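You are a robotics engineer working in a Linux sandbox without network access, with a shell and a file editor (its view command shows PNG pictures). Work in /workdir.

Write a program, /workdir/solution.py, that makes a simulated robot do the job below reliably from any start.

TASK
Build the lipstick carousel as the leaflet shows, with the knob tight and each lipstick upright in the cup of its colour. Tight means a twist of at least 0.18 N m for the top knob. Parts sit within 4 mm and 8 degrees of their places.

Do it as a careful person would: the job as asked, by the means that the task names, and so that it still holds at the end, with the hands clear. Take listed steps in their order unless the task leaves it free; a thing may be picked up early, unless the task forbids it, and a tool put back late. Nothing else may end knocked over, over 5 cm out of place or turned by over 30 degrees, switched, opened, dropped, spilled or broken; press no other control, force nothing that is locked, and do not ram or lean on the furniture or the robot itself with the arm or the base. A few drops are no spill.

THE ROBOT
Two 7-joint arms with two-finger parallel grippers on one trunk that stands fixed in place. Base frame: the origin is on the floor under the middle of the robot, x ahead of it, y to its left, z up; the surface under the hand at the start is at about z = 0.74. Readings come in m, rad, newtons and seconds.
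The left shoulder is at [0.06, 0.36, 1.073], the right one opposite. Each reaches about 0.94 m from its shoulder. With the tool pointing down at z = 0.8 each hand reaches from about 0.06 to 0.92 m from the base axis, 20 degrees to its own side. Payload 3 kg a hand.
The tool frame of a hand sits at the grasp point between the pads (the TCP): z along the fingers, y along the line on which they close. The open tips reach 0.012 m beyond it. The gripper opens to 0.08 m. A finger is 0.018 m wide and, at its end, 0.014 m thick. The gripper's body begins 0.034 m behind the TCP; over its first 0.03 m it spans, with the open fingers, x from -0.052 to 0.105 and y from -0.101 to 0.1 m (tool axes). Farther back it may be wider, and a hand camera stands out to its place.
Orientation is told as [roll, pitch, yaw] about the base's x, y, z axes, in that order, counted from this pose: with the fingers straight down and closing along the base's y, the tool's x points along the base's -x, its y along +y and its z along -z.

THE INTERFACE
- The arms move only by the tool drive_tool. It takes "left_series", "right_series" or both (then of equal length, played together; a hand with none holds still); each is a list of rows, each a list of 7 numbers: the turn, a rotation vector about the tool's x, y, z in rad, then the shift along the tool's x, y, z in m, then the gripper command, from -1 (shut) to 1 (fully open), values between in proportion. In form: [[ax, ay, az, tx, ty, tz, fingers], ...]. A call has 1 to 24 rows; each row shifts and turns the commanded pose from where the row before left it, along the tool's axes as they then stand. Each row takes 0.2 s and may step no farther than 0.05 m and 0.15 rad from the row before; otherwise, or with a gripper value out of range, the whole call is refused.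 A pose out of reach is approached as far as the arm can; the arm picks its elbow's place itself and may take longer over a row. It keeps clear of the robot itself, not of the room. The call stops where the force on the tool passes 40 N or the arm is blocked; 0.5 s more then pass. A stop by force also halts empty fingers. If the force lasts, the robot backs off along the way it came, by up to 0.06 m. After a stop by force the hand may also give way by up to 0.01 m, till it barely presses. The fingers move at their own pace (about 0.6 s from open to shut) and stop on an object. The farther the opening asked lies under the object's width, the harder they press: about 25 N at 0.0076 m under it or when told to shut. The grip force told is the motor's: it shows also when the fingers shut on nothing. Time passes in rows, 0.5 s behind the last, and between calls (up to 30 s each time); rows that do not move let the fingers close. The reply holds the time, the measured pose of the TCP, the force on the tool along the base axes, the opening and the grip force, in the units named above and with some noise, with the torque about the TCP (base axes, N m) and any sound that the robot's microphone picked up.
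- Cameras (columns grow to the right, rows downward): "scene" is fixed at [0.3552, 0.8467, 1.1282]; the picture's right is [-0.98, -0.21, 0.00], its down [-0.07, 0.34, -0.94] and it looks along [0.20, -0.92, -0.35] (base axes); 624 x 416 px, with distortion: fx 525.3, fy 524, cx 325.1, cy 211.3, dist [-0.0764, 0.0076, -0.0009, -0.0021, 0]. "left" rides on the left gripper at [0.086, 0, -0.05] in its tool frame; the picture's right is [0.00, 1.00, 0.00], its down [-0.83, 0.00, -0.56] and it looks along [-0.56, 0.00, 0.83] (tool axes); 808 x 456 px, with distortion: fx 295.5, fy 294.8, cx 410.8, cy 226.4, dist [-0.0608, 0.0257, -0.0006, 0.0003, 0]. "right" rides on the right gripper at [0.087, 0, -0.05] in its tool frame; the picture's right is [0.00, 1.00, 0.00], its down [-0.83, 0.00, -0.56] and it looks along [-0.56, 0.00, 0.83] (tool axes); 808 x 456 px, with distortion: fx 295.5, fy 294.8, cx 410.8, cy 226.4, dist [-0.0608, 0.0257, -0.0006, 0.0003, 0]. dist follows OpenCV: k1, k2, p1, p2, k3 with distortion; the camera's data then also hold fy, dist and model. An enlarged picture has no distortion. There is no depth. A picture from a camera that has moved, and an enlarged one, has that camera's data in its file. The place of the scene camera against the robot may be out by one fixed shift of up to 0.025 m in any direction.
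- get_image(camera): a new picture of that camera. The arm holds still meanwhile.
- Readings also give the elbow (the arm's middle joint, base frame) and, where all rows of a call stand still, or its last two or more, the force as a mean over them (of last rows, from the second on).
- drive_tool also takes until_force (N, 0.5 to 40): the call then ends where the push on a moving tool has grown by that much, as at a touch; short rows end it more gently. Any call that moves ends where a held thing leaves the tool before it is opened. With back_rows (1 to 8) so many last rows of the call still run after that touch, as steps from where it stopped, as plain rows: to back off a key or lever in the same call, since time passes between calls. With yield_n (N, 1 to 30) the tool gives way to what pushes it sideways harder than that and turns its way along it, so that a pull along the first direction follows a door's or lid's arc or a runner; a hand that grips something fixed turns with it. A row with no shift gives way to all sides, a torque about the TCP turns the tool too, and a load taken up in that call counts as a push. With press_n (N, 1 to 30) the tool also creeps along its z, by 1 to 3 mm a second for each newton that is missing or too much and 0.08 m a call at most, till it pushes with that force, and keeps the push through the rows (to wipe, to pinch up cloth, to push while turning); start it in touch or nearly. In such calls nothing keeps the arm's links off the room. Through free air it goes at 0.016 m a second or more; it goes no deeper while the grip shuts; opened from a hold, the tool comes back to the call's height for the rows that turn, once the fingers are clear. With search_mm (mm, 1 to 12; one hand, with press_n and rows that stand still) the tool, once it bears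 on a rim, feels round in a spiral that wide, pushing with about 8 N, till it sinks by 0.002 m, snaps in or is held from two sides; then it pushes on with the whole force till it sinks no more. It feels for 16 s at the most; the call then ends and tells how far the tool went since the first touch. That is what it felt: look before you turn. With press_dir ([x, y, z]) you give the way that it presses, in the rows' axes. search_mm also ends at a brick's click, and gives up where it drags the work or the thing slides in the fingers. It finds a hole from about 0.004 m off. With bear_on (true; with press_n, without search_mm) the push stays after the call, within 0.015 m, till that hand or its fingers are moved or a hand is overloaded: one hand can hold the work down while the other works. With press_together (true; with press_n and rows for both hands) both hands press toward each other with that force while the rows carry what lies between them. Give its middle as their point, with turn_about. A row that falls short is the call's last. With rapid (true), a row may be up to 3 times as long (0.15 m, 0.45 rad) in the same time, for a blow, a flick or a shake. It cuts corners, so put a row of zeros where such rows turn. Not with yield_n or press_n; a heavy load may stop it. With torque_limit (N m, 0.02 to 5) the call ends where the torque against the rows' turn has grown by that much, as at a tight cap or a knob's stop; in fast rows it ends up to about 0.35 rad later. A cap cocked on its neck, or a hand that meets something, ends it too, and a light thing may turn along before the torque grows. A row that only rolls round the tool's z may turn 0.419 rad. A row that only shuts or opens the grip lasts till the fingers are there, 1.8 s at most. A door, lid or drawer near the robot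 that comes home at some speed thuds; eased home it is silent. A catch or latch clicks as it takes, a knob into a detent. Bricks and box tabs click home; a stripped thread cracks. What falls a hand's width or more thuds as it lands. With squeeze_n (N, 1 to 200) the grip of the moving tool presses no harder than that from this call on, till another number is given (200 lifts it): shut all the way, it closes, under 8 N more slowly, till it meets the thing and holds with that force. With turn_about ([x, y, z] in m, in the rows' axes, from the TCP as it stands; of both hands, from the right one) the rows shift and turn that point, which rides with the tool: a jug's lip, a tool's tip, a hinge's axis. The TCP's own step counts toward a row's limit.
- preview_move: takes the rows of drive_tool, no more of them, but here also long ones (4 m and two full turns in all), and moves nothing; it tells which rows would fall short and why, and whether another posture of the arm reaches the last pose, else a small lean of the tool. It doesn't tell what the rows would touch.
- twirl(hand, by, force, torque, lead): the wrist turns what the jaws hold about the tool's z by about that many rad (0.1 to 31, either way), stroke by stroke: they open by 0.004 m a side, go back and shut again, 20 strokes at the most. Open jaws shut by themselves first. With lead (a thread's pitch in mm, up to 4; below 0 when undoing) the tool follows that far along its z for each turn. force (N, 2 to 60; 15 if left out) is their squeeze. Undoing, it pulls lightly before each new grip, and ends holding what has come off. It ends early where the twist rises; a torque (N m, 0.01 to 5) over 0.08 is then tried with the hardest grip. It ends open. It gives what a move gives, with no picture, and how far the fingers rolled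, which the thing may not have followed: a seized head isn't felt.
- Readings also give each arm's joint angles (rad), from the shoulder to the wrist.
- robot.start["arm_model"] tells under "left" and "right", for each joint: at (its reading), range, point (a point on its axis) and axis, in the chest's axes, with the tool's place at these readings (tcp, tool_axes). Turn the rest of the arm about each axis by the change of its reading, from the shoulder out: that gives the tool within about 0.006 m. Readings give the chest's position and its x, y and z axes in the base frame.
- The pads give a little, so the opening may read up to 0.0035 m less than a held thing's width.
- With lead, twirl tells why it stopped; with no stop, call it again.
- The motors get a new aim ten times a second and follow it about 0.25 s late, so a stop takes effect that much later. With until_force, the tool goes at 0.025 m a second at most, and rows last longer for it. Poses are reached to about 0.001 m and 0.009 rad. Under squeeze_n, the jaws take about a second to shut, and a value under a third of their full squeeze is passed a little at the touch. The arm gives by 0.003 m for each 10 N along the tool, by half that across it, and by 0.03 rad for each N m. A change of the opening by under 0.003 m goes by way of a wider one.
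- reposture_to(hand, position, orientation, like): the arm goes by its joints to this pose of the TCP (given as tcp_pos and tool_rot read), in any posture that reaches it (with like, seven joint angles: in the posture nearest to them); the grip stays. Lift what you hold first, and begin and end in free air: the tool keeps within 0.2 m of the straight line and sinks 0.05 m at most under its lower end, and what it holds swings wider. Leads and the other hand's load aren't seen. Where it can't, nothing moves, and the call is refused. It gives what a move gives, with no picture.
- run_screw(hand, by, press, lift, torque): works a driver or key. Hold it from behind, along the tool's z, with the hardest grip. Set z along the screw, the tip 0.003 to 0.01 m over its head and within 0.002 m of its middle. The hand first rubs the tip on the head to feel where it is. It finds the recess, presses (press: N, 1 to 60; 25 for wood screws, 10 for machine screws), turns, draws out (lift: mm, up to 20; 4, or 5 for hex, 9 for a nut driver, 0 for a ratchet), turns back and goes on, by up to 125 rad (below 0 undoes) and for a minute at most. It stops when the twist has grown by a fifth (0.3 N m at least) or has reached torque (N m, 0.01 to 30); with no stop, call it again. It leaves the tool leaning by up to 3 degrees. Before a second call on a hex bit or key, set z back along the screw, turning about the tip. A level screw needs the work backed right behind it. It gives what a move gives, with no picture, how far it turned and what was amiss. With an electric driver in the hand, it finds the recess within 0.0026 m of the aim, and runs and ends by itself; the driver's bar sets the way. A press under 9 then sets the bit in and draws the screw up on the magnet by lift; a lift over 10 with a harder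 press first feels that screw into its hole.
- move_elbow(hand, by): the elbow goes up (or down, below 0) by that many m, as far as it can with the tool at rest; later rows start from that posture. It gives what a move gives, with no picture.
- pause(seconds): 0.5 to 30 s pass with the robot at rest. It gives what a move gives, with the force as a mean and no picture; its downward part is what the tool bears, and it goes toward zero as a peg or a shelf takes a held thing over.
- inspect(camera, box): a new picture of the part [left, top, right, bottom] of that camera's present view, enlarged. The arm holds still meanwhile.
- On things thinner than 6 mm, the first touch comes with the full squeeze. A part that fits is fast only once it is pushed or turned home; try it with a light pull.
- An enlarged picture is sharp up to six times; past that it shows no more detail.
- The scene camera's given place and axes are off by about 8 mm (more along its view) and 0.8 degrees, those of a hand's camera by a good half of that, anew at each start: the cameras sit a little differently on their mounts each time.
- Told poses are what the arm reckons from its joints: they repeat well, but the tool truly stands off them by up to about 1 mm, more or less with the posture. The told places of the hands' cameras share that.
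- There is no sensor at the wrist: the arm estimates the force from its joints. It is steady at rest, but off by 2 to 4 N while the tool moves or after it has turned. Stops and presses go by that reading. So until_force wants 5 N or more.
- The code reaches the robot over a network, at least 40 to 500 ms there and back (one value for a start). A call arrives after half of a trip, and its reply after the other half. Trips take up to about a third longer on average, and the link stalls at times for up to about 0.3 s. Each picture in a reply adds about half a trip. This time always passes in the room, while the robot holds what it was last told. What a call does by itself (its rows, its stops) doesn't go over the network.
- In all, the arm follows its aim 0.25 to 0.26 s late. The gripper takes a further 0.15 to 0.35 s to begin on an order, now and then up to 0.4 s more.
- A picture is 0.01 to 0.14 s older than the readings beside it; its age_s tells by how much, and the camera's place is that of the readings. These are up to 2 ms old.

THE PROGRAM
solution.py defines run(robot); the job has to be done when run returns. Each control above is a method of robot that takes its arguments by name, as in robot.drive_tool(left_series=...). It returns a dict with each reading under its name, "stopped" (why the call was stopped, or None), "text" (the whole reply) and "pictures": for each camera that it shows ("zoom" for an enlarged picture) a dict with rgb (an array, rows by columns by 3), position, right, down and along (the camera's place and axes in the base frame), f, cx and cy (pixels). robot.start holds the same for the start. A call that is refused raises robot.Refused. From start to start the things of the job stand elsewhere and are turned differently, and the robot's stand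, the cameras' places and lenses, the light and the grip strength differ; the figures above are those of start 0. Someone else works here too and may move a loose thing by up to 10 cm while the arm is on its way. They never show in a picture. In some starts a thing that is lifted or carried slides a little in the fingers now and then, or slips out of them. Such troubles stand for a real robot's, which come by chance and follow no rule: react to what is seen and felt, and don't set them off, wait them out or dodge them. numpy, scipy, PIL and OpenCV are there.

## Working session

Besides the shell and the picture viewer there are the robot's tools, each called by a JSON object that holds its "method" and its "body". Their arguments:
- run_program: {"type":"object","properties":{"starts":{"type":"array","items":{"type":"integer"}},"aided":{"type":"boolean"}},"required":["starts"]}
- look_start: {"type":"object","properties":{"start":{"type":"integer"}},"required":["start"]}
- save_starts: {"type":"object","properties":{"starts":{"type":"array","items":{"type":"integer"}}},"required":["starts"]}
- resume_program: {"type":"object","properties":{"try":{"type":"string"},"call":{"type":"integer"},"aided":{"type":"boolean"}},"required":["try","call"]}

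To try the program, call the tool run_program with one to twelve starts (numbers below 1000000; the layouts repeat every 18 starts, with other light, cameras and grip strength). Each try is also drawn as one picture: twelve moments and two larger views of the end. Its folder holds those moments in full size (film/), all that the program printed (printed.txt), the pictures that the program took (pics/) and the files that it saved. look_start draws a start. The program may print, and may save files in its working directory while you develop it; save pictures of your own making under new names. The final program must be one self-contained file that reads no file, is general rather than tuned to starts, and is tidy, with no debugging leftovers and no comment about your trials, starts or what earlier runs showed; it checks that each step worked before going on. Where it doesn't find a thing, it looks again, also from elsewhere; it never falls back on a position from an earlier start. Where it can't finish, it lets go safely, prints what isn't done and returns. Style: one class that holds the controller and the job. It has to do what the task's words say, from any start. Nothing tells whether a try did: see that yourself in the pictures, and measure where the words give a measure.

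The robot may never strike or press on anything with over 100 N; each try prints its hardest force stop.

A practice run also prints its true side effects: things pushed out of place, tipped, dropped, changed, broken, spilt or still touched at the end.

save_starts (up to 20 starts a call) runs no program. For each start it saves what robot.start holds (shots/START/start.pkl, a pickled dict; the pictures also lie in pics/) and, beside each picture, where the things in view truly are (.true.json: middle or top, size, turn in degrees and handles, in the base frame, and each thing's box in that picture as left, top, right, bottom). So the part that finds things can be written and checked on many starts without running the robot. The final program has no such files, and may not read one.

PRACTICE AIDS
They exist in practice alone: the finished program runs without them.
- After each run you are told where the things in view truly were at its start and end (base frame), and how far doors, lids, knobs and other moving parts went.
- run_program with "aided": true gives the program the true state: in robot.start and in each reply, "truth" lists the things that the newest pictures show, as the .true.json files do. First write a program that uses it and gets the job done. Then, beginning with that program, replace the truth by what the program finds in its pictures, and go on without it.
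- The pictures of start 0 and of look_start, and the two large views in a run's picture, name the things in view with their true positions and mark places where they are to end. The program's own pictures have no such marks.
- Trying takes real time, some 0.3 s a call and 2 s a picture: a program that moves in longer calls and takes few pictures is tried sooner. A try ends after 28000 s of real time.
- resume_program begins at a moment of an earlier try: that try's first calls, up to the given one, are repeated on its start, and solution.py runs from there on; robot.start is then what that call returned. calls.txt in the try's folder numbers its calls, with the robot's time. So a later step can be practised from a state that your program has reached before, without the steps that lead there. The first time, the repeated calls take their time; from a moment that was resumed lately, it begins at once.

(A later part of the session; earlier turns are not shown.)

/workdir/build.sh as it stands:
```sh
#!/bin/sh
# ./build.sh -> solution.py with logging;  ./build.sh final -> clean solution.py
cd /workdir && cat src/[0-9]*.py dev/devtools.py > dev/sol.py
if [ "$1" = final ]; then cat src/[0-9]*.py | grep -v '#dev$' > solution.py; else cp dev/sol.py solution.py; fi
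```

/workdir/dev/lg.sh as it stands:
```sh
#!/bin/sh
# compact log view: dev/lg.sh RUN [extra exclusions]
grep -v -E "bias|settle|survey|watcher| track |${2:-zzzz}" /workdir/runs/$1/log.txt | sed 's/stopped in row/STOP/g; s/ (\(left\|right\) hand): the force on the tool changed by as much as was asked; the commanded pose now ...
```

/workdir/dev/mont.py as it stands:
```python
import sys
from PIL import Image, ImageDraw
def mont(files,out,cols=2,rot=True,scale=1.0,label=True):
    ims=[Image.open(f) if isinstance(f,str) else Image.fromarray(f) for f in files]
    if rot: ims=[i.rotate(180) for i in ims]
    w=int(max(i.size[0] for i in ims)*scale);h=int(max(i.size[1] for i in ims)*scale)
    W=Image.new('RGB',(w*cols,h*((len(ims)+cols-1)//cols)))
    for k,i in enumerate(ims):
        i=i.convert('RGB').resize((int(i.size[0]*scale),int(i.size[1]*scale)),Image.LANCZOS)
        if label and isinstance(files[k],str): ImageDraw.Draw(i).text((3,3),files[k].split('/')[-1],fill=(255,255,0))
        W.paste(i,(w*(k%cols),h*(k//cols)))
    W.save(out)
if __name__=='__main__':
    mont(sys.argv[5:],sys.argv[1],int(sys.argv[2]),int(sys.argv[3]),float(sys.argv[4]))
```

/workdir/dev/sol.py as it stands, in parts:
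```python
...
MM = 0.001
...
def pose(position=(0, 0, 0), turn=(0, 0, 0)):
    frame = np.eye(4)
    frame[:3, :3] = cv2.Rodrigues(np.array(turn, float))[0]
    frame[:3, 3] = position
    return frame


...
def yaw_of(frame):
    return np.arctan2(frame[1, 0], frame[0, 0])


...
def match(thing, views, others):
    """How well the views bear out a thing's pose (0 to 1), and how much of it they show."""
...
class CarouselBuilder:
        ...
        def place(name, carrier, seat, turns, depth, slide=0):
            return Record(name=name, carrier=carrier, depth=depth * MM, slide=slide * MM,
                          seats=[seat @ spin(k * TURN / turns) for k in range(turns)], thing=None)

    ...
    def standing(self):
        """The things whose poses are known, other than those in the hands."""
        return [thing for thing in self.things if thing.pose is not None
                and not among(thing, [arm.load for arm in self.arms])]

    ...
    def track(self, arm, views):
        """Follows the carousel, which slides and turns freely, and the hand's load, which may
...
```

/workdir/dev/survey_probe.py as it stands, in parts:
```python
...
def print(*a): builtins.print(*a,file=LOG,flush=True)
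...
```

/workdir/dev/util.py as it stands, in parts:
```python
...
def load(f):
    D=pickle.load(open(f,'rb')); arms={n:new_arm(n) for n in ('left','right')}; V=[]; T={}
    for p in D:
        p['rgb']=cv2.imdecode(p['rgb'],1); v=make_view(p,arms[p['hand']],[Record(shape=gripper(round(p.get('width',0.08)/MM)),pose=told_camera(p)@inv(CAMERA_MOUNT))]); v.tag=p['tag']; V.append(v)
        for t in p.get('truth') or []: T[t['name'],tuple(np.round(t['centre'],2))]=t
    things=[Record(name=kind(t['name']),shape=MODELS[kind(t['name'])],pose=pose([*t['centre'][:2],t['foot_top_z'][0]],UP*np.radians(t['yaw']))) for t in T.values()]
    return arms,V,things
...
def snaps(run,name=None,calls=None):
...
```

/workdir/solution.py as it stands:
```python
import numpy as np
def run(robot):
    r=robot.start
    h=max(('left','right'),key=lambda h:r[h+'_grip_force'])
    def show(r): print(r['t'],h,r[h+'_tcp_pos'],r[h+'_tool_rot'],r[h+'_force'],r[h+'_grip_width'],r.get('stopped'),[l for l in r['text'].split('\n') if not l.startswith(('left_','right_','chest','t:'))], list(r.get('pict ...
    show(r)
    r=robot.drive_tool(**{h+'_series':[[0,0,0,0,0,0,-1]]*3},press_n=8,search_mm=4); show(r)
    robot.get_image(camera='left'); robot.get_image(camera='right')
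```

View /workdir/my/a.png

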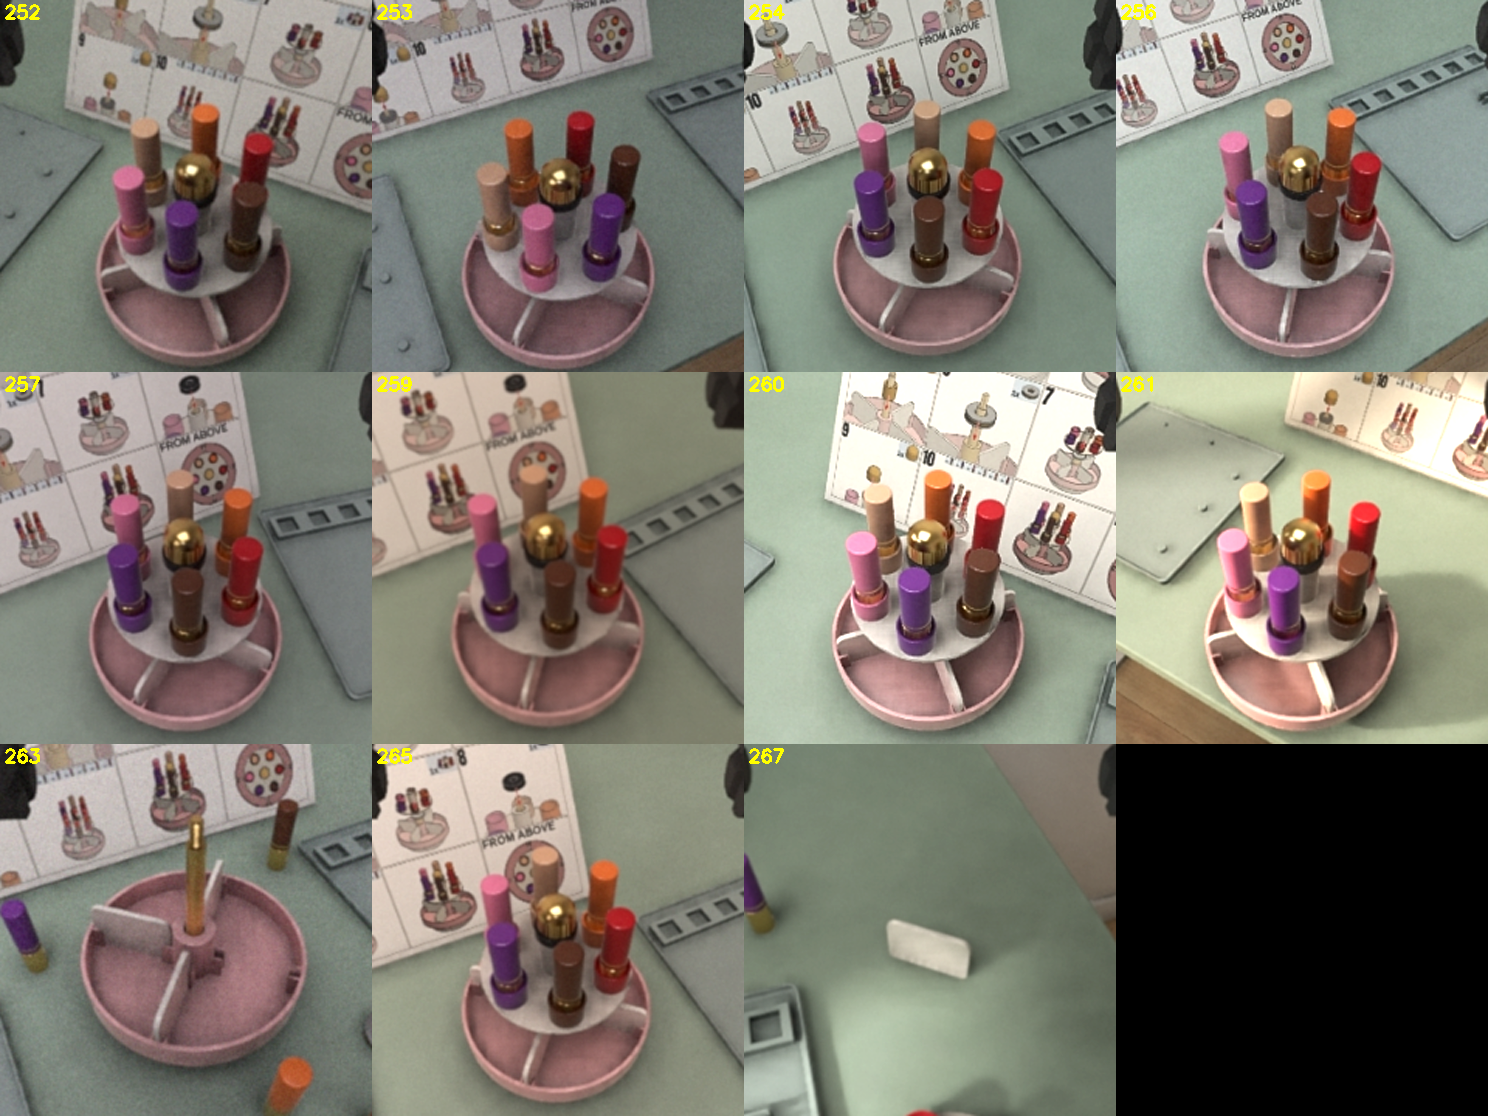

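```bash
cd /workdir && sh dev/lg.sh 028_start263 " pick | seat |elbow" | sed -n 1,400p | awk '$1>=120' | head -150
```

```text
122 == divider 265.9 right 2 0.012 (0.4444 -0.7338) [ 6. 0. 91.1] 
129 lower [-0.2 0.1 -0.4] None (-0.6 0.6 0.7)
130 held [-16. -0.1 37.9] 0.0033 33.8 (-0.3 0.8 0.7)
134 in hand [0.2 0.2 0. ] [-1.9 6.8 12.3]
134 load divider [0.5712 0.0508 0.8317] 47.3 0.67/0.50/0.30 0.63/0.84/0.61
134 error [0.4440 0.8363 1.0205] [ 1.4 -8. -6.2]
136 lower [0.3 0.3 0.7] None (0.1 -1.1 0.7)
137 swing -1.618 0.239
141 == divider 305.3 right 0.6 0.018 (0.4831 -0.6802) [ 0. 0. 91.] 
148 lower [ 0.6 0.3 -0.2] None (1.3 1.6 -1)
149 held [-19.7 0.6 35.2] 0.0033 34.5 (1.4 1 -0.6)
153 in hand [ 2.6 -1.1 1. ] [-1.7 4. 51.3]
153 load divider [0.5721 0.0472 0.8322] 46.0 0.37/0.50/0.33 0.59/0.82/0.57
153 error [-2.7 2.2 1.4] [ 7.1 -2.1 -47.4]
156 T 335.3 STOP 5 force
156 lower [-0.4 -0.6 38.8] STOP 5 force (-1.7 -1.8 0.5)
159 in hand [ 0.8 -1.2 0.6] [-0.8 4.5 3.9]
159 load divider [0.5713 0.0515 0.8302] 48.5 0.37/0.50/0.38 0.59/0.88/0.57
159 error [ 0.1 -0.7 -0.4] [-1.9 -6.5 -1.6]
162 T 343.1 STOP 5 force
162 lower [ 0.6 0.4 39.8] STOP 5 force (-0.3 0.2 0.5)
165 in hand [ 1.5 -1.6 0. ] [ 1.7 6.6 10.1]
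165 load divider [0.5713 0.0494 0.8303] 47.9 0.31/0.50/0.41 0.59/0.88/0.57
165 error [-1.3 0.3 -0.3] [ -3.6 -7.1 -11.4]
168 T 350.9 STOP 6 force
168 lower [ 0.9 0.8 39. ] STOP 6 force (-1.2 1.3 -0.5)
171 in hand [-0.4 -1.6 0.1] [ 1.4 -0.1 -2.1]
171 load divider [0.5711 0.0505 0.8302] 48.7 0.41/0.50/0.40 0.59/0.86/0.57
171 error [-0.6 -0. -0.2] [ 4.1 -11. 2.3]
173 T 357.1 STOP 5 force
173 lower [ 0.3 0.3 39.2] STOP 5 force (-0.1 -0.4 1.2)
176 in hand [ 1.2 -1.9 0.6] [ -2.7 -10. 18.5]
176 load divider [0.5714 0.0495 0.8298] 47.6 0.29/0.50/0.41 0.54/0.88/0.57
176 error [-1.4 0.4 -1. ] [ -0.1 1. -16.2]
178 T 363.4 STOP 6 force
178 lower [ 0.5 0.8 38.8] STOP 6 force (0.3 -0.3 0.7)
181 in hand [ 0.4 -2. -0.2] [ 3.2 18.7 -1.6]
181 load divider [0.5706 0.0494 0.8302] 48.2 0.36/0.50/0.39 0.57/0.89/0.57
181 error [-1. -0.1 0. ] [ -3.3 -24.6 -4.5]
186 T 374.1 STOP 5 force
186 lower [ 0.7 1.1 38.7] STOP 5 force (0.5 0.2 2.2)
189 in hand [ 0. -2. -0.2] [ 1.7 -3.9 0.6]
189 load divider [0.5710 0.0504 0.8302] 48.6 0.31/0.50/0.39 0.61/0.84/0.56
189 error [-1.3 -0.3 -0.2] [2.1 2.3 0.7]
191 T 380.3 STOP 5 force
191 lower [ 0.6 0.3 39.3] STOP 5 force (-0.8 -0.3 1.4)
192 SETBACK the divider does not go into its place ((0.0799 [0.6032 0.4658 1.0291]) (0.0033 [0.5613 0.0399 0.8664])) 382.1
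195 T 391.1 STOP 8 force
195 lower [ 0.1 0.3 13.2] STOP 8 force (0.9 0 0.7)
203 carousel moved [-0.1 -0.1 -0.5]
210 found divider [0.6155 -0.2627 0.7461] 91.1 lean 90 0.58/0.85/0.68 0.41/0.72/0.68 0.55/0.89/0.68
210 == divider 422.8 right 7.9 0.076 (0.7065 0.9252) [50. 0. 1.1] (ASIDE [0.7350 -0.3750 0.7400] 1.49e-08)
217 lower [0.3530 0.1876 0.7282] None (1.1 1.1 2.3)
218 held [10.2 -0.3 35. ] 0.0614 34.1 (0.9 0.2 1.3)
223 lower [-0.1 -0.2 2.7] None (-0.6 0.2 5.1)
231 found divider [0.7269 -0.3849 0.7424] 141.5 lean 90 0.87/0.94/0.80 0.85/0.94/0.68 0.84/0.93/0.78
231 SETBACK there is no way to grip the divider ((0.0799 [0.6030 0.4649 1.0313]) (0.0799 [0.6734 -0.4507 0.9784])) 469.6
237 carousel moved [-0.1 0.1 -0. ]
237 SETBACK there is no way to grip the divider ((0.0799 [0.5043 0.0359 1.0044]) (0.0799 [0.6733 -0.4507 0.9784])) 480.4
243 carousel moved [ 0. 0.1 -0.2]
243 SETBACK there is no way to grip the divider ((0.0799 [0.5043 0.0355 1.0048]) (0.0799 [0.6734 -0.4507 0.9784])) 493.6
249 carousel moved [0.1 0.1 0.2]
249 SETBACK there is no way to grip the divider ((0.0799 [0.5047 0.0355 1.0041]) (0.0799 [0.6734 -0.4507 0.9784])) 506.6
255 carousel moved [ 0. 0.1 -0. ]
255 SETBACK there is no way to grip the divider ((0.0799 [0.5043 0.0359 1.0042]) (0.0799 [0.6733 -0.4508 0.9784])) 519.6
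261 carousel moved [ 0.1 0. -0.1]
261 SETBACK there is no way to grip the divider ((0.0799 [0.5037 0.0350 1.0046]) (0.0799 [0.6734 -0.4506 0.9784])) 532.8
```

```bash
cd /workdir && ./build.sh && cat > dev/w2.py <<'EOF'
"in-hand fits of dividers with slack variants"
from util import *
VAR=[None,[0.004,MM,0.004,0.01,0.06,0.006],[0.004,.3*MM,0.004,0.004,0.06,0.004],[0.004,.15*MM,0.004,0.002,0.06,0.002]]
orig=sol.slack_along
def one(run):
    out=[]; txt=open(f'runs/{run}/log.txt').read().split('\n')
    calls=[]; fresh=False
    for l in txt:
        if ' held ' in l: fresh=True
        if 'load divider' in l and fresh: calls.append(int(l.split()[0])); fresh=False
    for k,v in enumerate(VAR):
        sol.slack_along=(lambda f,s,v=v: orig(f,v or s))
        for n,nm,job,(arm,views,_) in snaps(run,'track',calls or [-1]):
            L=[]; sol.LOG=lambda *a:L.append(a); sol.SHOW=sol.SNAP=lambda *a:None
            try: job.track(arm,views)
            except RuntimeError as e: print(run,n,k,e)
            h=[a for a in L if a[0]=='  in hand']
            rel=inv(job.step.place.carrier.pose@job.step.seat)@arm.load.pose
            if h: out.append((run,n,k,np.r_[h[0][1],h[0][2],[match(arm.load,[v],job.standing()).edge for v in views],rel[:2,3]*1000,yaw_of(rel)*1000]))
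    return out
from multiprocessing import Pool
R=sum(Pool(2).map(one,sorted(f.split('/')[1] for f in glob.glob('runs/02[568]*/snaps.pkl')),1),[])
pickle.dump(R,open('my/w2.pkl','wb'))
np.set_printoptions(precision=2)
for k in range(len(VAR)):
    X=np.array([r[3] for r in R if r[2]==k]); print(k,len(X)); X[:,-3:]-=np.array([r[3] for r in R if r[2]==0])[:,-3:]; print(np.percentile(X,[0,3,16,50,84,97,100],axis=0))
keys={r[:2] for r in R if abs(r[3][0])>1.2 or abs(r[3][5])>25}
for r in sorted(R,key=lambda r:r[:3]):
    if r[:2] in keys: print(*r)
EOF
time python dev/w2.py
```

```text
0 127
[[ -7.28  -1.14  -3.25 -13.87 -13.19 -12.05   0.3    0.38   0.     0.     0.  ]
 [ -3.11  -0.39  -2.06  -5.55  -6.    -5.81   0.41   0.48   0.     0.     0.  ]
 [ -0.67  -0.1   -0.84  -1.74   1.38   0.14   0.51   0.53   0.     0.     0.  ]
 [ -0.13   0.17  -0.21   3.68   4.75   5.19   0.62   0.63   0.     0.     0.  ]
 [  0.61   0.44   0.24   9.46  10.53   9.76   0.68   0.7    0.     0.     0.  ]
 [  1.56   0.96   0.83  14.29  61.26  19.05   0.75   0.76   0.     0.     0.  ]
 [  2.83   1.55   2.24  18.17  74.36  51.29   0.8    0.78   0.     0.     0.  ]]
1 127
[[ -7.32  -0.41  -2.78 -12.99 -10.79  -8.86   0.42   0.39  -1.18  -0.43 -10.29]
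 [ -2.96  -0.18  -2.42  -6.17  -6.22  -2.62   0.44   0.44  -0.26  -0.22  -3.63]
 [ -0.77  -0.    -0.95  -2.01   0.83  -0.3    0.51   0.54  -0.02  -0.03  -0.25]
 [ -0.27   0.24  -0.24   2.57   4.68   3.02   0.62   0.63   0.06   0.05   1.49]
 [  0.21   0.46   0.2    8.68   8.58   5.67   0.69   0.7    0.28   0.12   4.47]
 [  0.94   0.96   0.8   14.05  60.16   9.14   0.76   0.76   1.17   0.45  15.13]
 [  2.6    1.55   2.24  19.08  76.61  10.42   0.79   0.8    3.29   1.32  47.37]]
2 127
[[ -7.32  -0.17  -3.    -5.84 -11.02  -6.38   0.42   0.39  -1.58  -0.49 -12.04]
 [ -3.14  -0.12  -1.89  -2.03  -6.61  -2.08   0.44   0.46  -0.42  -0.29  -5.11]
 [ -0.8    0.09  -0.9   -0.57  -0.42   0.02   0.52   0.53  -0.08  -0.07  -0.51]
 [ -0.27   0.25  -0.22   1.69   4.09   2.48   0.61   0.63   0.1    0.08   2.09]
 [  0.23   0.43   0.2    4.43   8.74   4.51   0.68   0.7    0.36   0.21   5.72]
 [  0.81   0.88   0.8    7.01  24.75   7.15   0.75   0.76   1.26   0.46  15.57]
 [  2.41   1.52   2.31  13.23  77.93   9.63   0.8    0.8    3.24   1.3   46.96]]
3 127
[[ -7.37  -0.14  -2.85  -1.27 -10.67  -1.9    0.11   0.39  -4.44  -1.25 -12.78]
 [ -2.99  -0.08  -1.8   -0.63  -8.12  -0.49   0.37   0.44  -0.58  -0.33  -7.22]
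 [ -0.88   0.09  -0.8    0.22  -0.26   0.37   0.5    0.54  -0.13  -0.1   -0.94]
 [ -0.3    0.23  -0.23   1.19   4.01   1.43   0.6    0.63   0.12   0.09   3.54]
 [  0.22   0.38   0.25   2.06   8.86   2.41   0.67   0.7    0.51   0.27   7.99]
 [  1.19   0.63   0.83   3.17  24.49   3.55   0.77   0.76   1.52   0.87  17.44]
 [  2.37   0.69   2.35   3.56  77.9    5.27   0.78   0.8    3.39   1.6   49.42]]
025_start201 96 0 [-1.07 -0.02 -0.49  5.25  5.66 10.94  0.62  0.68  0.4   1.18  0.12]
025_start201 96 1 [-1.24  0.06 -0.5   3.24  4.43  8.82  0.62  0.67  0.58  1.27  2.45]
025_start201 96 2 [-1.43  0.16 -0.5   0.83  3.01  6.73  0.61  0.67  0.77  1.37  4.79]
025_start201 96 3 [-1.73  0.22 -0.55  0.61  0.53  3.09  0.6   0.67  1.06  1.43  8.48]
025_start204 101 0 [ 1.9   0.44  2.13 -0.41 64.9   2.86  0.54  0.53  1.39 -0.53 -1.95]
025_start204 101 1 [ 1.83  0.47  2.12 -0.69 64.66  1.65  0.53  0.53  1.32 -0.57 -0.71]
025_start204 101 2 [ 1.89  0.38  2.12  1.64 65.    2.07  0.53  0.53  1.39 -0.47 -1.43]
025_start204 101 3 [ 1.9   0.36  2.14  1.49 64.75  1.79  0.54  0.53  1.39 -0.45 -1.11]
025_start205 99 0 [-2.62  0.43 -0.08  4.41  8.24  3.    0.47  0.63  3.82 -4.25  0.8 ]
025_start205 99 1 [-2.79  0.54 -0.11  1.76  7.02  0.88  0.47  0.64  3.99 -4.13  3.23]
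025_start205 99 2 [-2.63  0.46 -0.05  2.11  8.04  2.43  0.48  0.62  3.83 -4.22  1.64]
025_start205 99 3 [-2.48  0.28  0.04  1.24  7.53  1.19  0.47  0.63  3.69 -4.4   2.97]
025_start205 122 0 [ -5.58  -0.29  -0.08   5.29   5.97  17.41   0.48   0.65  -4.93  -2.08 -16.1 ]
025_start205 122 1 [-6.76  0.13 -0.35  5.43  0.59  3.69  0.5   0.65 -6.11 -2.49 -2.36]
025_start205 122 2 [-7.16  0.22 -0.35  1.32  1.07  2.54  0.52  0.61 -6.5  -2.57 -0.71]
025_start205 122 3 [-7.13  0.22 -0.37  0.55  1.91  1.54  0.51  0.59 -6.47 -2.59 -0.17]
025_start205 146 0 [-5.44  0.26  0.74  3.3  74.36 -8.    0.49  0.63 -5.83 -1.88 -0.12]
025_start205 146 1 [-4.92  0.06  0.85  2.57 76.61 -3.31  0.49  0.63 -5.31 -1.68 -4.65]
025_start205 146 2 [-4.89  0.08  0.86  2.06 77.93 -2.02  0.49  0.63 -5.28 -1.7  -5.94]
025_start205 146 3 [-4.8   0.07  0.88  0.93 77.9  -0.49  0.48  0.62 -5.19 -1.69 -7.42]
025_start205 171 0 [-7.28  0.33 -0.71  1.44  7.06  5.16  0.56  0.62 -8.16 -2.38 -2.21]
025_start205 171 1 [-7.32  0.29 -0.58 -0.15  6.03  2.99  0.53  0.6  -8.2  -2.34 -0.01]
025_start205 171 2 [-7.32  0.36 -0.62 -0.06  9.06  3.76  0.56  0.61 -8.19 -2.41 -0.78]
025_start205 171 3 [-7.37  0.31 -0.6   0.38  7.6   2.12  0.55  0.61 -8.25 -2.37  0.88]
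025_start213 105 0 [ -1.95   0.33  -1.2  -13.87  -8.42  11.01   0.8    0.38  -2.42   1.05 -16.41]
025_start213 105 1 [ -0.84   0.43  -1.16 -12.99  -7.47   9.49   0.78   0.46  -1.31   0.94 -14.99]
025_start213 105 2 [ -0.72   0.35  -1.05  -5.84  -9.03   7.08   0.74   0.45  -1.19   1.03 -12.38]
025_start213 105 3 [-6.38  0.16 -1.02 -0.99  7.95  1.49  0.78  0.43 -6.86  1.24 -6.54]
026_start218 139 0 [  1.18  -0.63   0.12   5.76  -0.97  27.93   0.57   0.52  -0.12  -2.54 -31.08]
026_start218 139 1 [-0.67  0.07 -0.17  2.79 -5.65  1.9   0.71  0.54  1.7  -1.85 -4.88]
026_start218 139 2 [-0.72  0.13 -0.17  1.21 -5.55  1.52  0.7   0.53  1.75 -1.78 -4.37]
026_start218 139 3 [-0.75  0.14 -0.17  0.87 -5.52  0.79  0.71  0.53  1.77 -1.78 -3.61]
026_start218 159 0 [-0.69  0.17 -0.22 -1.75  4.23  9.53  0.67  0.4   1.18 -1.07 -5.23]
026_start218 159 1 [-1.15  0.37 -2.56 -2.76  1.08  3.2   0.7   0.39  1.64 -0.89  1.32]
026_start218 159 2 [-0.95  0.23 -0.32 -1.8  -0.48  6.32  0.68  0.39  1.45 -1.01 -2.01]
026_start218 159 3 [-1.21  0.26 -0.46 -0.33 -3.5   3.18  0.7   0.39  1.71 -0.98  1.25]
026_start225 167 0 [  1.46  -0.51   0.05   7.56  16.07  18.29   0.3    0.62  -1.02  -2.   -21.97]
026_start225 167 1 [ 0.15  0.   -0.24  6.28  8.73  3.26  0.44  0.63  0.3  -1.49 -6.91]
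026_start225 167 2 [ 0.03  0.11 -0.22  3.14  8.22  2.14  0.44  0.63  0.41 -1.38 -5.78]
026_start225 167 3 [-0.05  0.18 -0.23  1.32  8.89  1.31  0.45  0.63  0.5  -1.31 -4.98]
026_start226 136 0 [-1.17 -0.26  0.03  2.28  7.57  6.19  0.54  0.63  1.55 -0.42  1.58]
026_start226 136 1 [-1.45 -0.11 -0.04  0.35  6.3   2.76  0.56  0.63  1.83 -0.27  5.03]
026_start226 136 2 [-1.4  -0.12 -0.02 -0.58  6.07  3.32  0.55  0.63  1.78 -0.27  4.38]
026_start226 136 3 [-1.73  0.08 -0.13 -0.2   5.45  1.52  0.54  0.63  2.11 -0.07  6.27]
028_start252 140 0 [-1.51  0.03 -1.27  1.45  3.02  6.01  0.6   0.64  0.46  0.01 -6.38]
028_start252 140 1 [-1.63  0.09 -1.29  0.74  2.83  2.73  0.61  0.64  0.58  0.07 -2.98]
028_start252 140 2 [-1.66  0.11 -1.29  0.38  2.64  2.03  0.61  0.64  0.61  0.09 -2.27]
028_start252 140 3 [-1.71  0.12 -1.31  0.29  2.03  1.04  0.61  0.64  0.66  0.1  -1.28]
028_start253 188 0 [ 2.15  0.04  2.24  8.03 67.37 -2.88  0.63  0.57 -2.64 -0.24  0.71]
028_start253 188 1 [ 2.23  0.01  2.24  8.57 67.77 -1.95  0.63  0.57 -2.71 -0.27 -0.29]
028_start253 188 2 [ 2.18  0.14  2.31  3.56 67.8  -1.9   0.64  0.57 -2.66 -0.14  0.36]
028_start253 188 3 [ 2.29  0.14  2.35  1.56 69.01 -0.26  0.63  0.57 -2.77 -0.14 -0.98]
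028_start260 82 0 [-0.27  1.29 -0.84 16.4   3.04 -1.14  0.73  0.7   1.19  1.08  6.91]
028_start260 82 1 [-0.26  1.29 -0.84 16.37  3.09 -1.08  0.73  0.69  1.19  1.08  6.85]
028_start260 82 2 [-0.28  1.37 -0.81 13.23  3.38 -0.48  0.73  0.69  1.21  1.17  6.61]
028_start260 82 3 [ 1.46  0.04  0.06  0.37 -1.51  0.62  0.11  0.69 -0.42 -0.16  6.62]
028_start260 102 0 [-3.28  1.47 -1.14 11.03  2.02  4.35  0.77  0.6  -0.14 -2.83  1.74]
028_start260 102 1 [-2.33  1.42 -2.46 12.38 48.47  4.54  0.76  0.55  0.8  -2.78  0.78]
028_start260 102 2 [-3.3   1.5  -1.13  9.7   2.02  3.65  0.77  0.61 -0.17 -2.86  2.44]
028_start260 102 3 [-1.85  0.25 -0.26  0.5   1.94  1.9   0.23  0.61  1.28 -1.59  4.25]
028_start260 125 0 [-3.06  1.35 -0.17 12.78 11.9   6.04  0.73  0.59 -0.24 -1.51 -0.96]
028_start260 125 1 [-3.07  1.35 -0.17 12.8  11.81  5.77  0.73  0.59 -0.25 -1.51 -0.7 ]
028_start260 125 2 [-3.1   1.39 -0.16 11.36 11.6   5.48  0.73  0.59 -0.27 -1.56 -0.25]
028_start260 125 3 [-1.67  0.02  0.66  0.31  8.07  0.55  0.14  0.6   1.05 -0.18  5.95]
028_start260 145 0 [-2.93  1.55 -0.42  4.24  4.27  3.94  0.73  0.72 -1.01 -1.58 -2.8 ]
028_start260 145 1 [-2.93  1.55 -0.42  4.22  4.21  3.91  0.73  0.72 -1.01 -1.58 -2.77]
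028_start260 145 2 [-2.92  1.52 -0.42  5.21  4.26  3.69  0.73  0.72 -1.   -1.55 -2.65]
028_start260 145 3 [-1.3  -0.05  0.4   0.1   0.97  0.29  0.13  0.72  0.53  0.03  1.34]
028_start261 120 0 [-1.42 -0.26  0.33  9.86  4.13  2.03  0.45  0.78 -1.61  1.05 -1.07]
028_start261 120 1 [-1.51 -0.22  0.3   9.74  3.56  0.85  0.46  0.79 -1.69  1.01  0.09]
028_start261 120 2 [-1.46 -0.13  0.41  1.75  3.1  -0.01  0.44  0.79 -1.64  0.93  0.99]
028_start261 120 3 [-1.5  -0.09  0.41  0.45  2.94 -0.27  0.44  0.79 -1.69  0.88  1.25]
028_start261 142 0 [ 2.83 -0.22  1.83 14.25 72.88  6.58  0.54  0.77 -2.91 -1.37 -3.17]
028_start261 142 1 [ 2.6  -0.12  1.76 14.72 71.94  2.52  0.55  0.76 -2.69 -1.28  0.77]
028_start261 142 2 [ 2.41  0.07  1.9   6.57 66.36  1.34  0.53  0.78 -2.48 -1.08  3.08]
028_start261 142 3 [ 2.37  0.13  1.99  2.09 64.33  0.94  0.52  0.78 -2.43 -1.02  4.06]
028_start263 153 0 [  2.62  -1.14   0.96  -1.65   4.05  51.29   0.37   0.59  -2.79  -2.78 -47.36]
028_start263 153 1 [-0.66  0.18 -0.26 -0.82  7.93  3.87  0.66  0.51  0.49 -1.46  0.01]
028_start263 153 2 [-0.62  0.16 -0.25 -0.53  8.07  4.28  0.66  0.51  0.45 -1.48 -0.4 ]
028_start263 153 3 [-0.77  0.18 -0.27  0.35  7.93  1.96  0.66  0.51  0.6  -1.46  2.06]
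real	1m39.748s
user	3m14.263s
sys	0m1.721s
```

```bash
cd /workdir && sh dev/lg.sh 028_start253 " pick | seat |elbow" | sed -n 1,75p; cat runs/029_start253/printed.txt | tail -30; cat runs/030_start263/printed.txt | tail -30
```

```text
26 arms (([2.1 4.6 1.4] [-3.4 -0.2 -8.6] [-0.7 0.2 1.3]) ([ 4.3 1.4 -0.3] [ 2.8 -5. 10.9] [ 0.2 -0.4 -1.2]))
26 corner sleeve 4.18
26 corner knob 2.167
26 corner washer 3.225
26 corner brown lipstick 2.741
26 == bearing 40.1 left 5.3 0.0536 (0.6874 0.7999) [ 6. 0. -90.] 
33 lower [ 0.2 0.4 -0. ] None (-2.5 2.1 0.9)
34 held [ 1. -0.1 14. ] 0.0398 40.9 (-3.5 0.7 -0.4)
36 T 89.4 STOP 8 (left hand): the held thing left the tool; the commanded pose is now the measured one
37 SETBACK the bearing does not sit in the fingers ((0.0101 [0.8266 0.3385 0.9673]) (0.0799 [0.4933 -0.2500 1.0297])) 90.7
43 carousel moved [ 0.1 -0.2 0.1]
49 found bearing [0.8717 0.3378 0.7401] 0.69/0.84/0.71 0.66/0.83/0.71 0.49/0.90/0.50
49 corner sleeve 4.18
49 corner knob 2.167
49 corner washer 3.225
49 corner brown lipstick 2.741
49 == bearing 109.6 left 9.3 0.0536 (0.6846 -2.4) [ 50. 0. 120.] 
55 lower [-0.2 0.4 -0.5] None (-0.3 -1.6 0.3)
56 held [-11.6 0.2 10.3] 0.0396 40.9 (0.7 -0.9 1.7)
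61 in hand [-0.7 0.5 0.1] [-10.6 26.1 -0. ]
61 load bearing [0.4942 0.1289 0.9217] lean 2 0.71/0.86/0.49 0.75/0.47/0.40
61 error [ 1.1 -0.4 0.6] [ 5. -33.8 -0.4]
67 T 153.5 STOP 12 force
67 lower [ 1.1 -0.4 10.6] STOP 12 force (-2.4 0.7 -0.6)
70 in hand [-0.2 0.5 -0.1] [-7.7 3.6 -0. ]
70 load bearing [0.4935 0.1290 0.9228] 0.77/0.85/0.50 0.74/0.58/0.44
70 error [-1.1 0.6 -0.3] [ 9.4 -3.5 -6.8]
75 lower [ 0.9 -1.3 1.2] None (0.8 0.5 -0.5)
79 == large turntable 173.4 left 3.4 0.044 (0.4163 -0.5477) [ 0. 0. -10.2] 
85 lower [-0.3 -0.1 -0.5] None (1.4 0.3 1.5)
86 held [-0.3 -0.1 40.5] 0.0302 41.1 (0.5 -0.9 -0.1)
90 in hand [-0. 0.3 -0.1] [-2.3 0.1 3.6]
90 load large turntable [0.4956 0.1279 0.9235] -45.0 0.72/0.89/0.64 0.70/0.78/0.48
90 error [1.2 1. 1.6] [-1.1 6.5 -0.1]
95 T 203.2 STOP 10 force
95 lower [-0.1 -0.3 53.2] STOP 10 force (0.8 0.6 0.6)
98 in hand [0. 0.3 0. ] [-0.2 -1.2 1.2]
98 load large turntable [0.4952 0.1300 0.9220] -45.2 0.72/0.92/0.64 0.72/0.83/0.50
98 error [0.5 0.8 0.4] [ 3.2 -4.3 -4.3]
100 T 209.5 STOP 10 force
100 lower [-0.1 -0.6 53.9] STOP 10 force (2.5 -1.6 -1.8)
103 in hand [-0.1 0.2 -0. ] [ 0.6 -0.2 2.3]
103 load large turntable [0.4959 0.1312 0.9213] -45.4 0.72/0.92/0.64 0.72/0.82/0.47
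103 error [ 0.1 -0.3 -0. ] [ 1.6 -6.1 -6.6]
106 T 217.6 STOP 10 force
106 lower [ 0.2 -1. 53.1] STOP 10 force (-0.9 -2.5 -3.2)
109 in hand [ 0.2 0.3 -0.1] [-0.4 0.6 1. ]
109 load large turntable [0.4961 0.1317 0.9210] -45.4 0.71/0.89/0.64 0.73/0.84/0.48
109 error [-0.2 -0.4 -0.3] [ 1.9 -4.6 -7.6]
113 T 226.5 STOP 10 force
113 lower [ 0. -0.6 54.5] STOP 10 force (-1.5 -3 0.2)
116 in hand [-0.1 0.3 -0.1] [-1.5 -0.6 2.4]
116 load large turntable [0.4955 0.1310 0.9210] -45.1 0.71/0.90/0.64 0.70/0.83/0.48
116 error [ 0.2 0.2 -0.2] [-2.6 -4.1 -1. ]
118 T 231.9 STOP 5 force
118 lower [-0.2 -1.2 69.5] STOP 5 force (-1 -0.8 -0.7)
121 in hand [0. 0.3 0.3] [ 0.9 -0.2 0.3]
121 load large turntable [0.4955 0.1324 0.9210] -45.2 0.72/0.94/0.64 0.71/0.83/0.48
121 error [-0.7 -0.5 -0.3] [-1.4 -5.9 -3.4]
124 T 239.2 STOP 10 force
124 lower [ 0.2 -0.9 54. ] STOP 10 force (1.3 -3.2 -1.3)
127 in hand [-0.3 0.3 -0.1] [-1. -1.1 0.7]
127 load large turntable [0.4966 0.1323 0.9208] -45.2 0.71/0.91/0.64 0.74/0.84/0.49
127 error [-0.3 -0.9 -0.5] [ 4.6 1.3 -4.1]
132 T 248.5 STOP 5 force
132 lower [-0.2 -0.9 68.7] STOP 5 force (-0.4 1 -2.5)
133 SETBACK the large turntable does not go into its place ((0.0302 [0.4956 0.1325 0.9624]) (0.0799 [0.4929 -0.2503 1.0303])) 250.1
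136 T 258.5 STOP 11 force
136 lower [ 0.3 -0. 3. ] STOP 11 force (-0.1 1.4 -0.3)
144 carousel moved [-0.9 -3.6 1.1]
150 found large turntable [0.5562 0.3897 0.7451] -0.7 0.72/0.97/0.83 0.72/0.97/0.86 0.70/0.94/0.83
150 corner sleeve 4.18
150 corner knob 2.167
150 corner washer 3.225
150 corner brown lipstick 2.741
226.5 left [0.4958, 0.132, 0.926] [-0.005, -0.007, -0.953] [-1.5, -3.0, 0.2] 0.0302 stopped in row 10 (left hand): the force on the tool changed by as much as was asked; the commanded pose now lies on the row's line, as far along as the tool got ["left joints allow a turn about the tool's z of: [3.142, -2.443]", "stopped in row 10 (left hand): the force on the tool changed by as much as was asked; the commanded pose now lies on the row's line, as far along as the tool got"] []
232.9 left [0.4948, 0.1296, 0.8692] [0.014, -0.005, -0.956] [0.8, -2.5, 1.3] 0.0302 stopped in row 3 (left hand): it sank and bears again, or is held from two sides; the commanded pose is now the measured one ["left joints allow a turn about the tool's z of: [3.84, -2.618]", 'the left tool went since the first touch: [-0.0009, -0.0018, -0.0561]', 'stopped in row 3 (left hand): it sank and bears again, or is held from two sides; the commanded pose is now the measured one'] []
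335.3 right [0.5593, 0.0371, 0.8448] [0.0, -0.009, 0.901] [-1.7, -1.8, 0.5] 0.0033 stopped in row 5 (right hand): the force on the tool changed by as much as was asked; the commanded pose now lies on the row's line, as far along as the tool got ["right joints allow a turn about the tool's z of: [2.793, -4.014]", "stopped in row 5 (right hand): the force on the tool changed by as much as was asked; the commanded pose now lies on the row's line, as far along as the tool got"] []
339.0 right [0.558, 0.0359, 0.8234] [-0.005, -0.033, 0.904] [-1.4, -2.2, -1.4] 0.0033 stopped in row 3 (right hand): it sank and bears again, or is held from two sides; the commanded pose is now the measured one ["right joints allow a turn about the tool's z of: [2.793, -4.014]", 'the right tool went since the first touch: [-0.0014, -0.0009, -0.0207]', 'stopped in row 3 (right hand): it sank and bears again, or is held from two sides; the commanded pose is now the measured one'] []
```

```bash
cd /workdir && sh dev/lg.sh 028_start267 " pick | seat |elbow" | sed -n 1,60p; cat dev/m3.py; sh dev/lg.sh 028_start260 " pick | seat |elbow" | grep -A32 "== washer"
```

```text
26 arms (([ 6. -0.9 -4.7] [ 3.3 -9.3 -13. ] [0.8916 0.1901 1.0814]) ([-0.2 -0.4 -1.3] [ 1.9 -3.1 -9.7] [-0.6 0.1 -1.2]))
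26 corner pink lipstick 2.343
26 corner bearing 2.316
26 corner beige lipstick 2.406
26 == bearing 49.4 left 4.4 0.0536 (0.2942 -0.6845) [ 0. 0. -55.] 
33 lower [ 0.4 -0.7 0.1] None (0.1 0.5 -1)
34 held [ 0.6 0.6 13.7] 0.0389 26.6 (0 -1.1 -1.7)
38 in hand [ 0.5 0.6 -0.1] [-4.2 1.7 0. ]
38 load bearing [0.2914 -0.0970 0.9221] 0.59/0.71/0.54 0.79/0.50/0.48
38 error [ 0. 0. -0.1] [ 4.2 -0.7 -1. ]
41 lower [-0.4 0.1 0.6] None (-2.1 -1.9 1.1)
42 T 115.4 heard: thud
45 == large turntable 117.6 left 3.5 0.044 (0.2885 0.7597) [ 0. 0. -97.4] 
51 lower [ 0.1 -0.4 -0.6] None (-2.5 -0.1 -0.4)
52 held [ 0. -0.3 40.3] 0.0304 26.9 (-2.3 -0.3 -0.9)
57 in hand [-0.2 0.7 -0.4] [-2.6 0.6 8.6]
57 load large turntable [0.2948 -0.0965 0.9228] 44.9 0.71/0.93/0.66 0.72/0.65/0.40
57 error [ 2.2 -2.1 0.6] [ 2.2 2.3 -1.6]
60 lower [-0.1 0.1 1.1] None (1.4 -1.6 -1.1)
64 == divider 160 right 2.9 0.012 (0.2475 2.448) [ 6. 0. -89.7] 
72 lower [-0.1 -0.3 -0.3] None (-0.4 0.1 0.3)
73 held [-15.8 -0. 38.1] 0.0035 27 (-0.5 -0.2 0.3)
78 in hand [0.1 0.5 0.3] [0.9 3.3 7. ]
78 load divider [0.3230 -0.1310 0.8313] -45.6 0.66/0.50/0.43 0.67/0.66/0.61
78 error [0.2936 -0.6728 0.7138] [-6.9 -3.1 -6.1]
81 lower [ 0.2 -0.1 0.5] None (0.9 0 -0.4)
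85 == divider 207.2 right 3.1 0.018 (0.3212 -0.8812) [ 0. 0. 89.9] 
92 lower [ 0.5 -0. 0.4] None (-0.8 -0.7 0.7)
93 held [-19.6 0.6 35.5] 0.0037 26.8 (-0.9 -0.6 0.7)
98 in hand [ 0.1 0. -1.3] [ -5.2 -11. 17.7]
98 load divider [0.3240 -0.0641 0.8328] -136.8 0.73/0.50/0.36 0.66/0.79/0.42
98 error [-0.2 -0.3 1.8] [ 3.2 13.2 -27.3]
101 lower [0.2666 0.3374 0.9534] None (0.5 0.6 -1.5)
105 == divider 247 right 2.1 0.018 (0.2851 -0.8952) [ 0. 0. 90.1] 
112 lower [0.1 0.2 0.9] None (-0.7 -0.5 -0.4)
113 held [-19.6 0.5 36.7] 0.0035 27.8 (0.5 -0.3 -0.2)
118 in hand [-0.8 0.4 -0.6] [ 6.1 -1.2 -0.1]
118 load divider [0.2587 -0.0652 0.8317] -44.9 0.69/0.50/0.48 0.73/0.75/0.37
118 error [1.6 0.5 1. ] [-6.4 -5.3 3.1]
123 T 288.6 STOP 17 force
123 lower [-0.4 -0.2 0.2] STOP 17 force (1.1 1.3 1.9)
127 == divider 292.3 right 4.3 0.018 (0.245 1.805) [ 28. 0. -90.3] (ASIDE [0.5450 -0.5250 0.7400] 0)
133 lower [ 0. -0.1 0.1] None (-0.6 -2.7 0.2)
134 held [ 3.7 0.1 45.7] 0.0035 26.8 (-1 -2.3 0)
139 T 323.5 STOP 11 force
139 lower [-0.1 -0.2 3.2] STOP 11 force (0.5 -0.7 1.5)
147 found divider [0.5463 -0.5245 0.7400] 52.5 0.71/0.94/0.81 0.76/0.94/0.79 0.77/0.50/0.82
147 == divider 339.1 right 0.1 0.018 (0.4287 -0.494) [ 0. 0. 52.5] (ASIDE [0.5450 -0.5250 0.7400] 0)
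153 lower [ 0.1 0.6 -0.1] None (-0.5 -1.1 0.4)
154 held [-19.4 -0.1 35.6] 0.0037 27.6 (0 -1 0.1)
158 T 363.2 STOP 11 force
158 lower [0.3 0.2 2.9] STOP 11 force (-0.7 1.7 0.5)
166 found divider [0.5436 -0.5253 0.7404] 52.7 0.76/0.94/0.81 0.77/0.94/0.79 0.73/0.50/0.82
166 == divider 379.1 right 0.1 0.018 (0.4265 -0.5006) [ 0. 0. 52.7] (ASIDE [0.5450 -0.5250 0.7400] 0)
172 lower [ 0.2 0.4 -0.8] None (0.1 -0.6 0.3)
173 held [-19.6 -0. 35.1] 0.0037 26.7 (0.3 -0.5 0.3)
177 T 403.4 STOP 11 force
177 lower [1.4 0.2 3.1] STOP 11 force (-0.2 -0.5 0.4)
185 found divider [0.5449 -0.5255 0.7403] 52.5 0.74/0.94/0.81 0.74/0.94/0.79 0.70/0.50/0.82
185 == divider 418.9 right 0.1 0.018 (0.4277 -0.4969) [ 0. 0. 52.5] (ASIDE [0.5450 -0.5250 0.7400] 0)
"sequence of grips tried after failures, drawn on the clutter map and on a top view"
from util import *
import io
def one(arg):
  run,name,after=arg; ims=[]
  for n,nm,job,a in snaps(run,'search_missing'):
    views,area=a; break
  first=True
  for n,nm,job,a in snaps(run,'track'):
    sol._D.log=io.StringIO()
    if first:
      for v in views: v.arm=job.arms[v.arm.side<0]
      ev=evidence_maps(views,job.standing(),WORK_AREA); cl=abs(ev(TABLE+.006,None)); first=False
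      tb,tr=(ev(TRAY,list(COLOURS).index(c)) for c in('table','tray')); trays=tr>np.maximum(.97*tb,.3)
    job.trays=trays; job.clutter=cl; st=job.step
    if n<after or st is None or a[0].load is None or st.thing.name!=name: continue
    t=st.thing; t.pose=st.origin; t.failures=[]; a[0].load=None
    u=(t.pose[:2,3]-WORK_AREA[:,0])/GRID
    for v in sorted(views,key=lambda v:norm((camera_of(v)-t.pose)[:2,3]))[:2]:
      g=GRID/4; pl=[[g,0,t.pose[0,3]-122*g],[0,g,t.pose[1,3]-122*g],[0,0,.747],[0,0,1]]
      ims.append(cv2.warpPerspective(v.rgb,v.lens@inv(camera_of(v))[:3]@pl,(244,244),flags=cv2.INTER_CUBIC|cv2.WARP_INVERSE_MAP))
    for k in range(4):
      im=cv2.getRectSubPix(np.float32(cl+trays)/2,(61,61),tuple(map(float,u)))
      im=np.dstack([cv2.resize(np.uint8(im.clip(0,1)*255),None,fx=4,fy=4)]*3)
      p=job.plan_transfer(t,[st.place],job.standing()); T=t.pose@p.approach; t.failures.append(T)
      for s in (-1,1):
        q=carried(T,[(x,s*(p.opening/2+y),.012) for x,y in ((-.009,0),(.009,0),(.009,.0155),(-.009,.0155))])[:,:2]
        cv2.polylines(im,[np.int32(((q-t.pose[:2,3])/GRID+30.5)*4)],True,(0,255,0),1)
      cv2.putText(im,f'{p.arm.name[0]} {p.cost:.1f} lean{np.degrees(lean_of(T@DOWN)):.0f} yaw{np.degrees(yaw_of(T@DOWN)):.0f} {p.opening*1000:.0f} c{clutter_cost(cl,t,T,p.opening):.1f}',(2,12),0,.4,(255,255,0))
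      ims.append(im)
    break
  return ims
from multiprocessing import Pool
ims=sum(Pool(2).map(one,[('026_start218','bearing',240),('026_start221','knob',290)],1),[])
mont(ims,'my/a.png',6,False,1)
209 == washer 407.9 left 0.6 0.0436 (0.4743 0.1202) [ 0. 0. -85.] 
216 lower [-0.1 -0.1 0.4] None (-0.8 0 0.2)
217 held [-0.4 -0.3 13.9] 0.0283 37.7 (-1.3 -0.7 -0.2)
221 in hand [ 0.8 0.2 -0.2] [-2.6 3.7 0. ]
221 load washer [0.5843 -0.0802 0.9236] 0.54/0.91/0.59 0.65/0.83/0.51
221 error [-1.2 2. 0.5] [0.3 2.7 1.4]
223 T 432 STOP 5 force
223 lower [ 0.2 -0.4 15.5] STOP 5 force (-0.1 0 -0.1)
226 in hand [ 0.3 0.1 -0.3] [ 5.3 16.4 0. ]
226 load washer [0.5861 -0.0795 0.9232] 0.55/0.90/0.59 0.66/0.86/0.51
226 error [-0.6 -0.1 0.1] [ -3. -13.6 1.4]
229 T 438.7 STOP 5 force
229 lower [-0.2 -0.4 16.5] STOP 5 force (0.8 0.2 1.1)
232 in hand [-0. 0.2 0.5] [2.4 3.6 0. ]
232 load washer [0.5860 -0.0806 0.9226] 0.55/0.93/0.59 0.65/0.77/0.51
232 error [ 0.2 0.4 -0.3] [-6.3 -6.2 5.4]
234 T 444.1 STOP 5 force
234 lower [ 0.2 0.4 16.1] STOP 5 force (0.3 0.3 -0.2)
237 in hand [-0.1 0.1 -0. ] [ 0.2 -1.7 -0. ]
237 load washer [0.5863 -0.0808 0.9227] 0.56/0.89/0.59 0.67/0.83/0.51
237 error [ 0.3 0.9 -0.1] [-0.6 5.5 3.4]
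240 T 450.8 STOP 4 force
240 lower [-0.5 -0.5 16.1] STOP 4 force (-1.1 0.5 0.2)
243 in hand [-0.1 0.2 -0.1] [-0.2 -2.4 0. ]
243 load washer [0.5866 -0.0796 0.9229] 0.55/0.93/0.59 0.68/0.75/0.51
243 error [-0.6 -0.5 0. ] [-0.4 7.9 3.4]
248 lower [0.2 0. 0.1] None (0.6 -0.7 2.4)
252 == knob 464.6 left 2 0.04 (0.5962 1.181) [ 6. 0. -140.] 
258 lower [-0.4 -0.4 0.3] None (-0.9 0.6 -1.5)
259 held [ 2.1 -0.1 14.8] 0.0262 38.1 (-1.4 0.7 -1.3)
263 in hand [ 3.1 -0.4 -0.4] [ 1.5 32. -0. ]
263 load knob [0.5844 -0.0790 0.9233] lean 2 0.44/0.82/0.51 0.71/0.85/0.48
263 error [-1.4 0.9 0.6] [ -3.2 -37.2 3.5]
```

```bash
cd /workdir && for d in runs/0{1[3-9],2[0-8]}_*; do [ -f $d/log.txt ] && awk -v d=$(basename $d) '/ == /{k++; n=$3" "$4; t0=$0} /held thing left/{print d, "transfer", k, n, $4}' $d/log.txt; done; ls runs | cut -d_ -f1 | uniq -c | tail -20; grep -h "lean 90" runs/0*/log.txt | grep found | cut -c1-120 | head -20
```

```text
013_start18 transfer 11 knob 507.2 898.6
013_start18 transfer 11 knob 507.2 in
013_start18 transfer 11 knob 507.2 926.8
013_start18 transfer 11 knob 507.2 in
013_start18 transfer 11 knob 507.2 954.1
018_start2 transfer 11 small turntable 631.3
019_start46 transfer 2 large turntable 144.2
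019_start46 transfer 12 knob 539.4 561.6
019_start51 transfer 2 large turntable 124.9
024_start71 transfer 8 bearing 348.7 372
025_start204 transfer 8 bearing 371.2 394.6
025_start214 transfer 9 small turntable 380.8
026_start227 transfer 16 pink lipstick 840
028_start253 transfer 1 bearing 40.1 89.4
028_start261 transfer 1 bearing 50.7 106.6
     12 011
      6 012
      3 013
      1 014
      1 015
      1 016
      1 017
     10 018
     11 019
      1 020
      1 021
      1 022
     11 023
     11 024
     11 025
     11 026
      1 027
     11 028
      1 029
      1 030
84 found divider [0.3730 0.3546 0.7441] -88.2 lean 90 0.61/0.91/0.79 0.44/0.92/0.79 0.47/0.89/0.79
210 found divider [0.6155 -0.2627 0.7461] 91.1 lean 90 0.58/0.85/0.68 0.41/0.72/0.68 0.55/0.89/0.68
231 found divider [0.7269 -0.3849 0.7424] 141.5 lean 90 0.87/0.94/0.80 0.85/0.94/0.68 0.84/0.93/0.78
```

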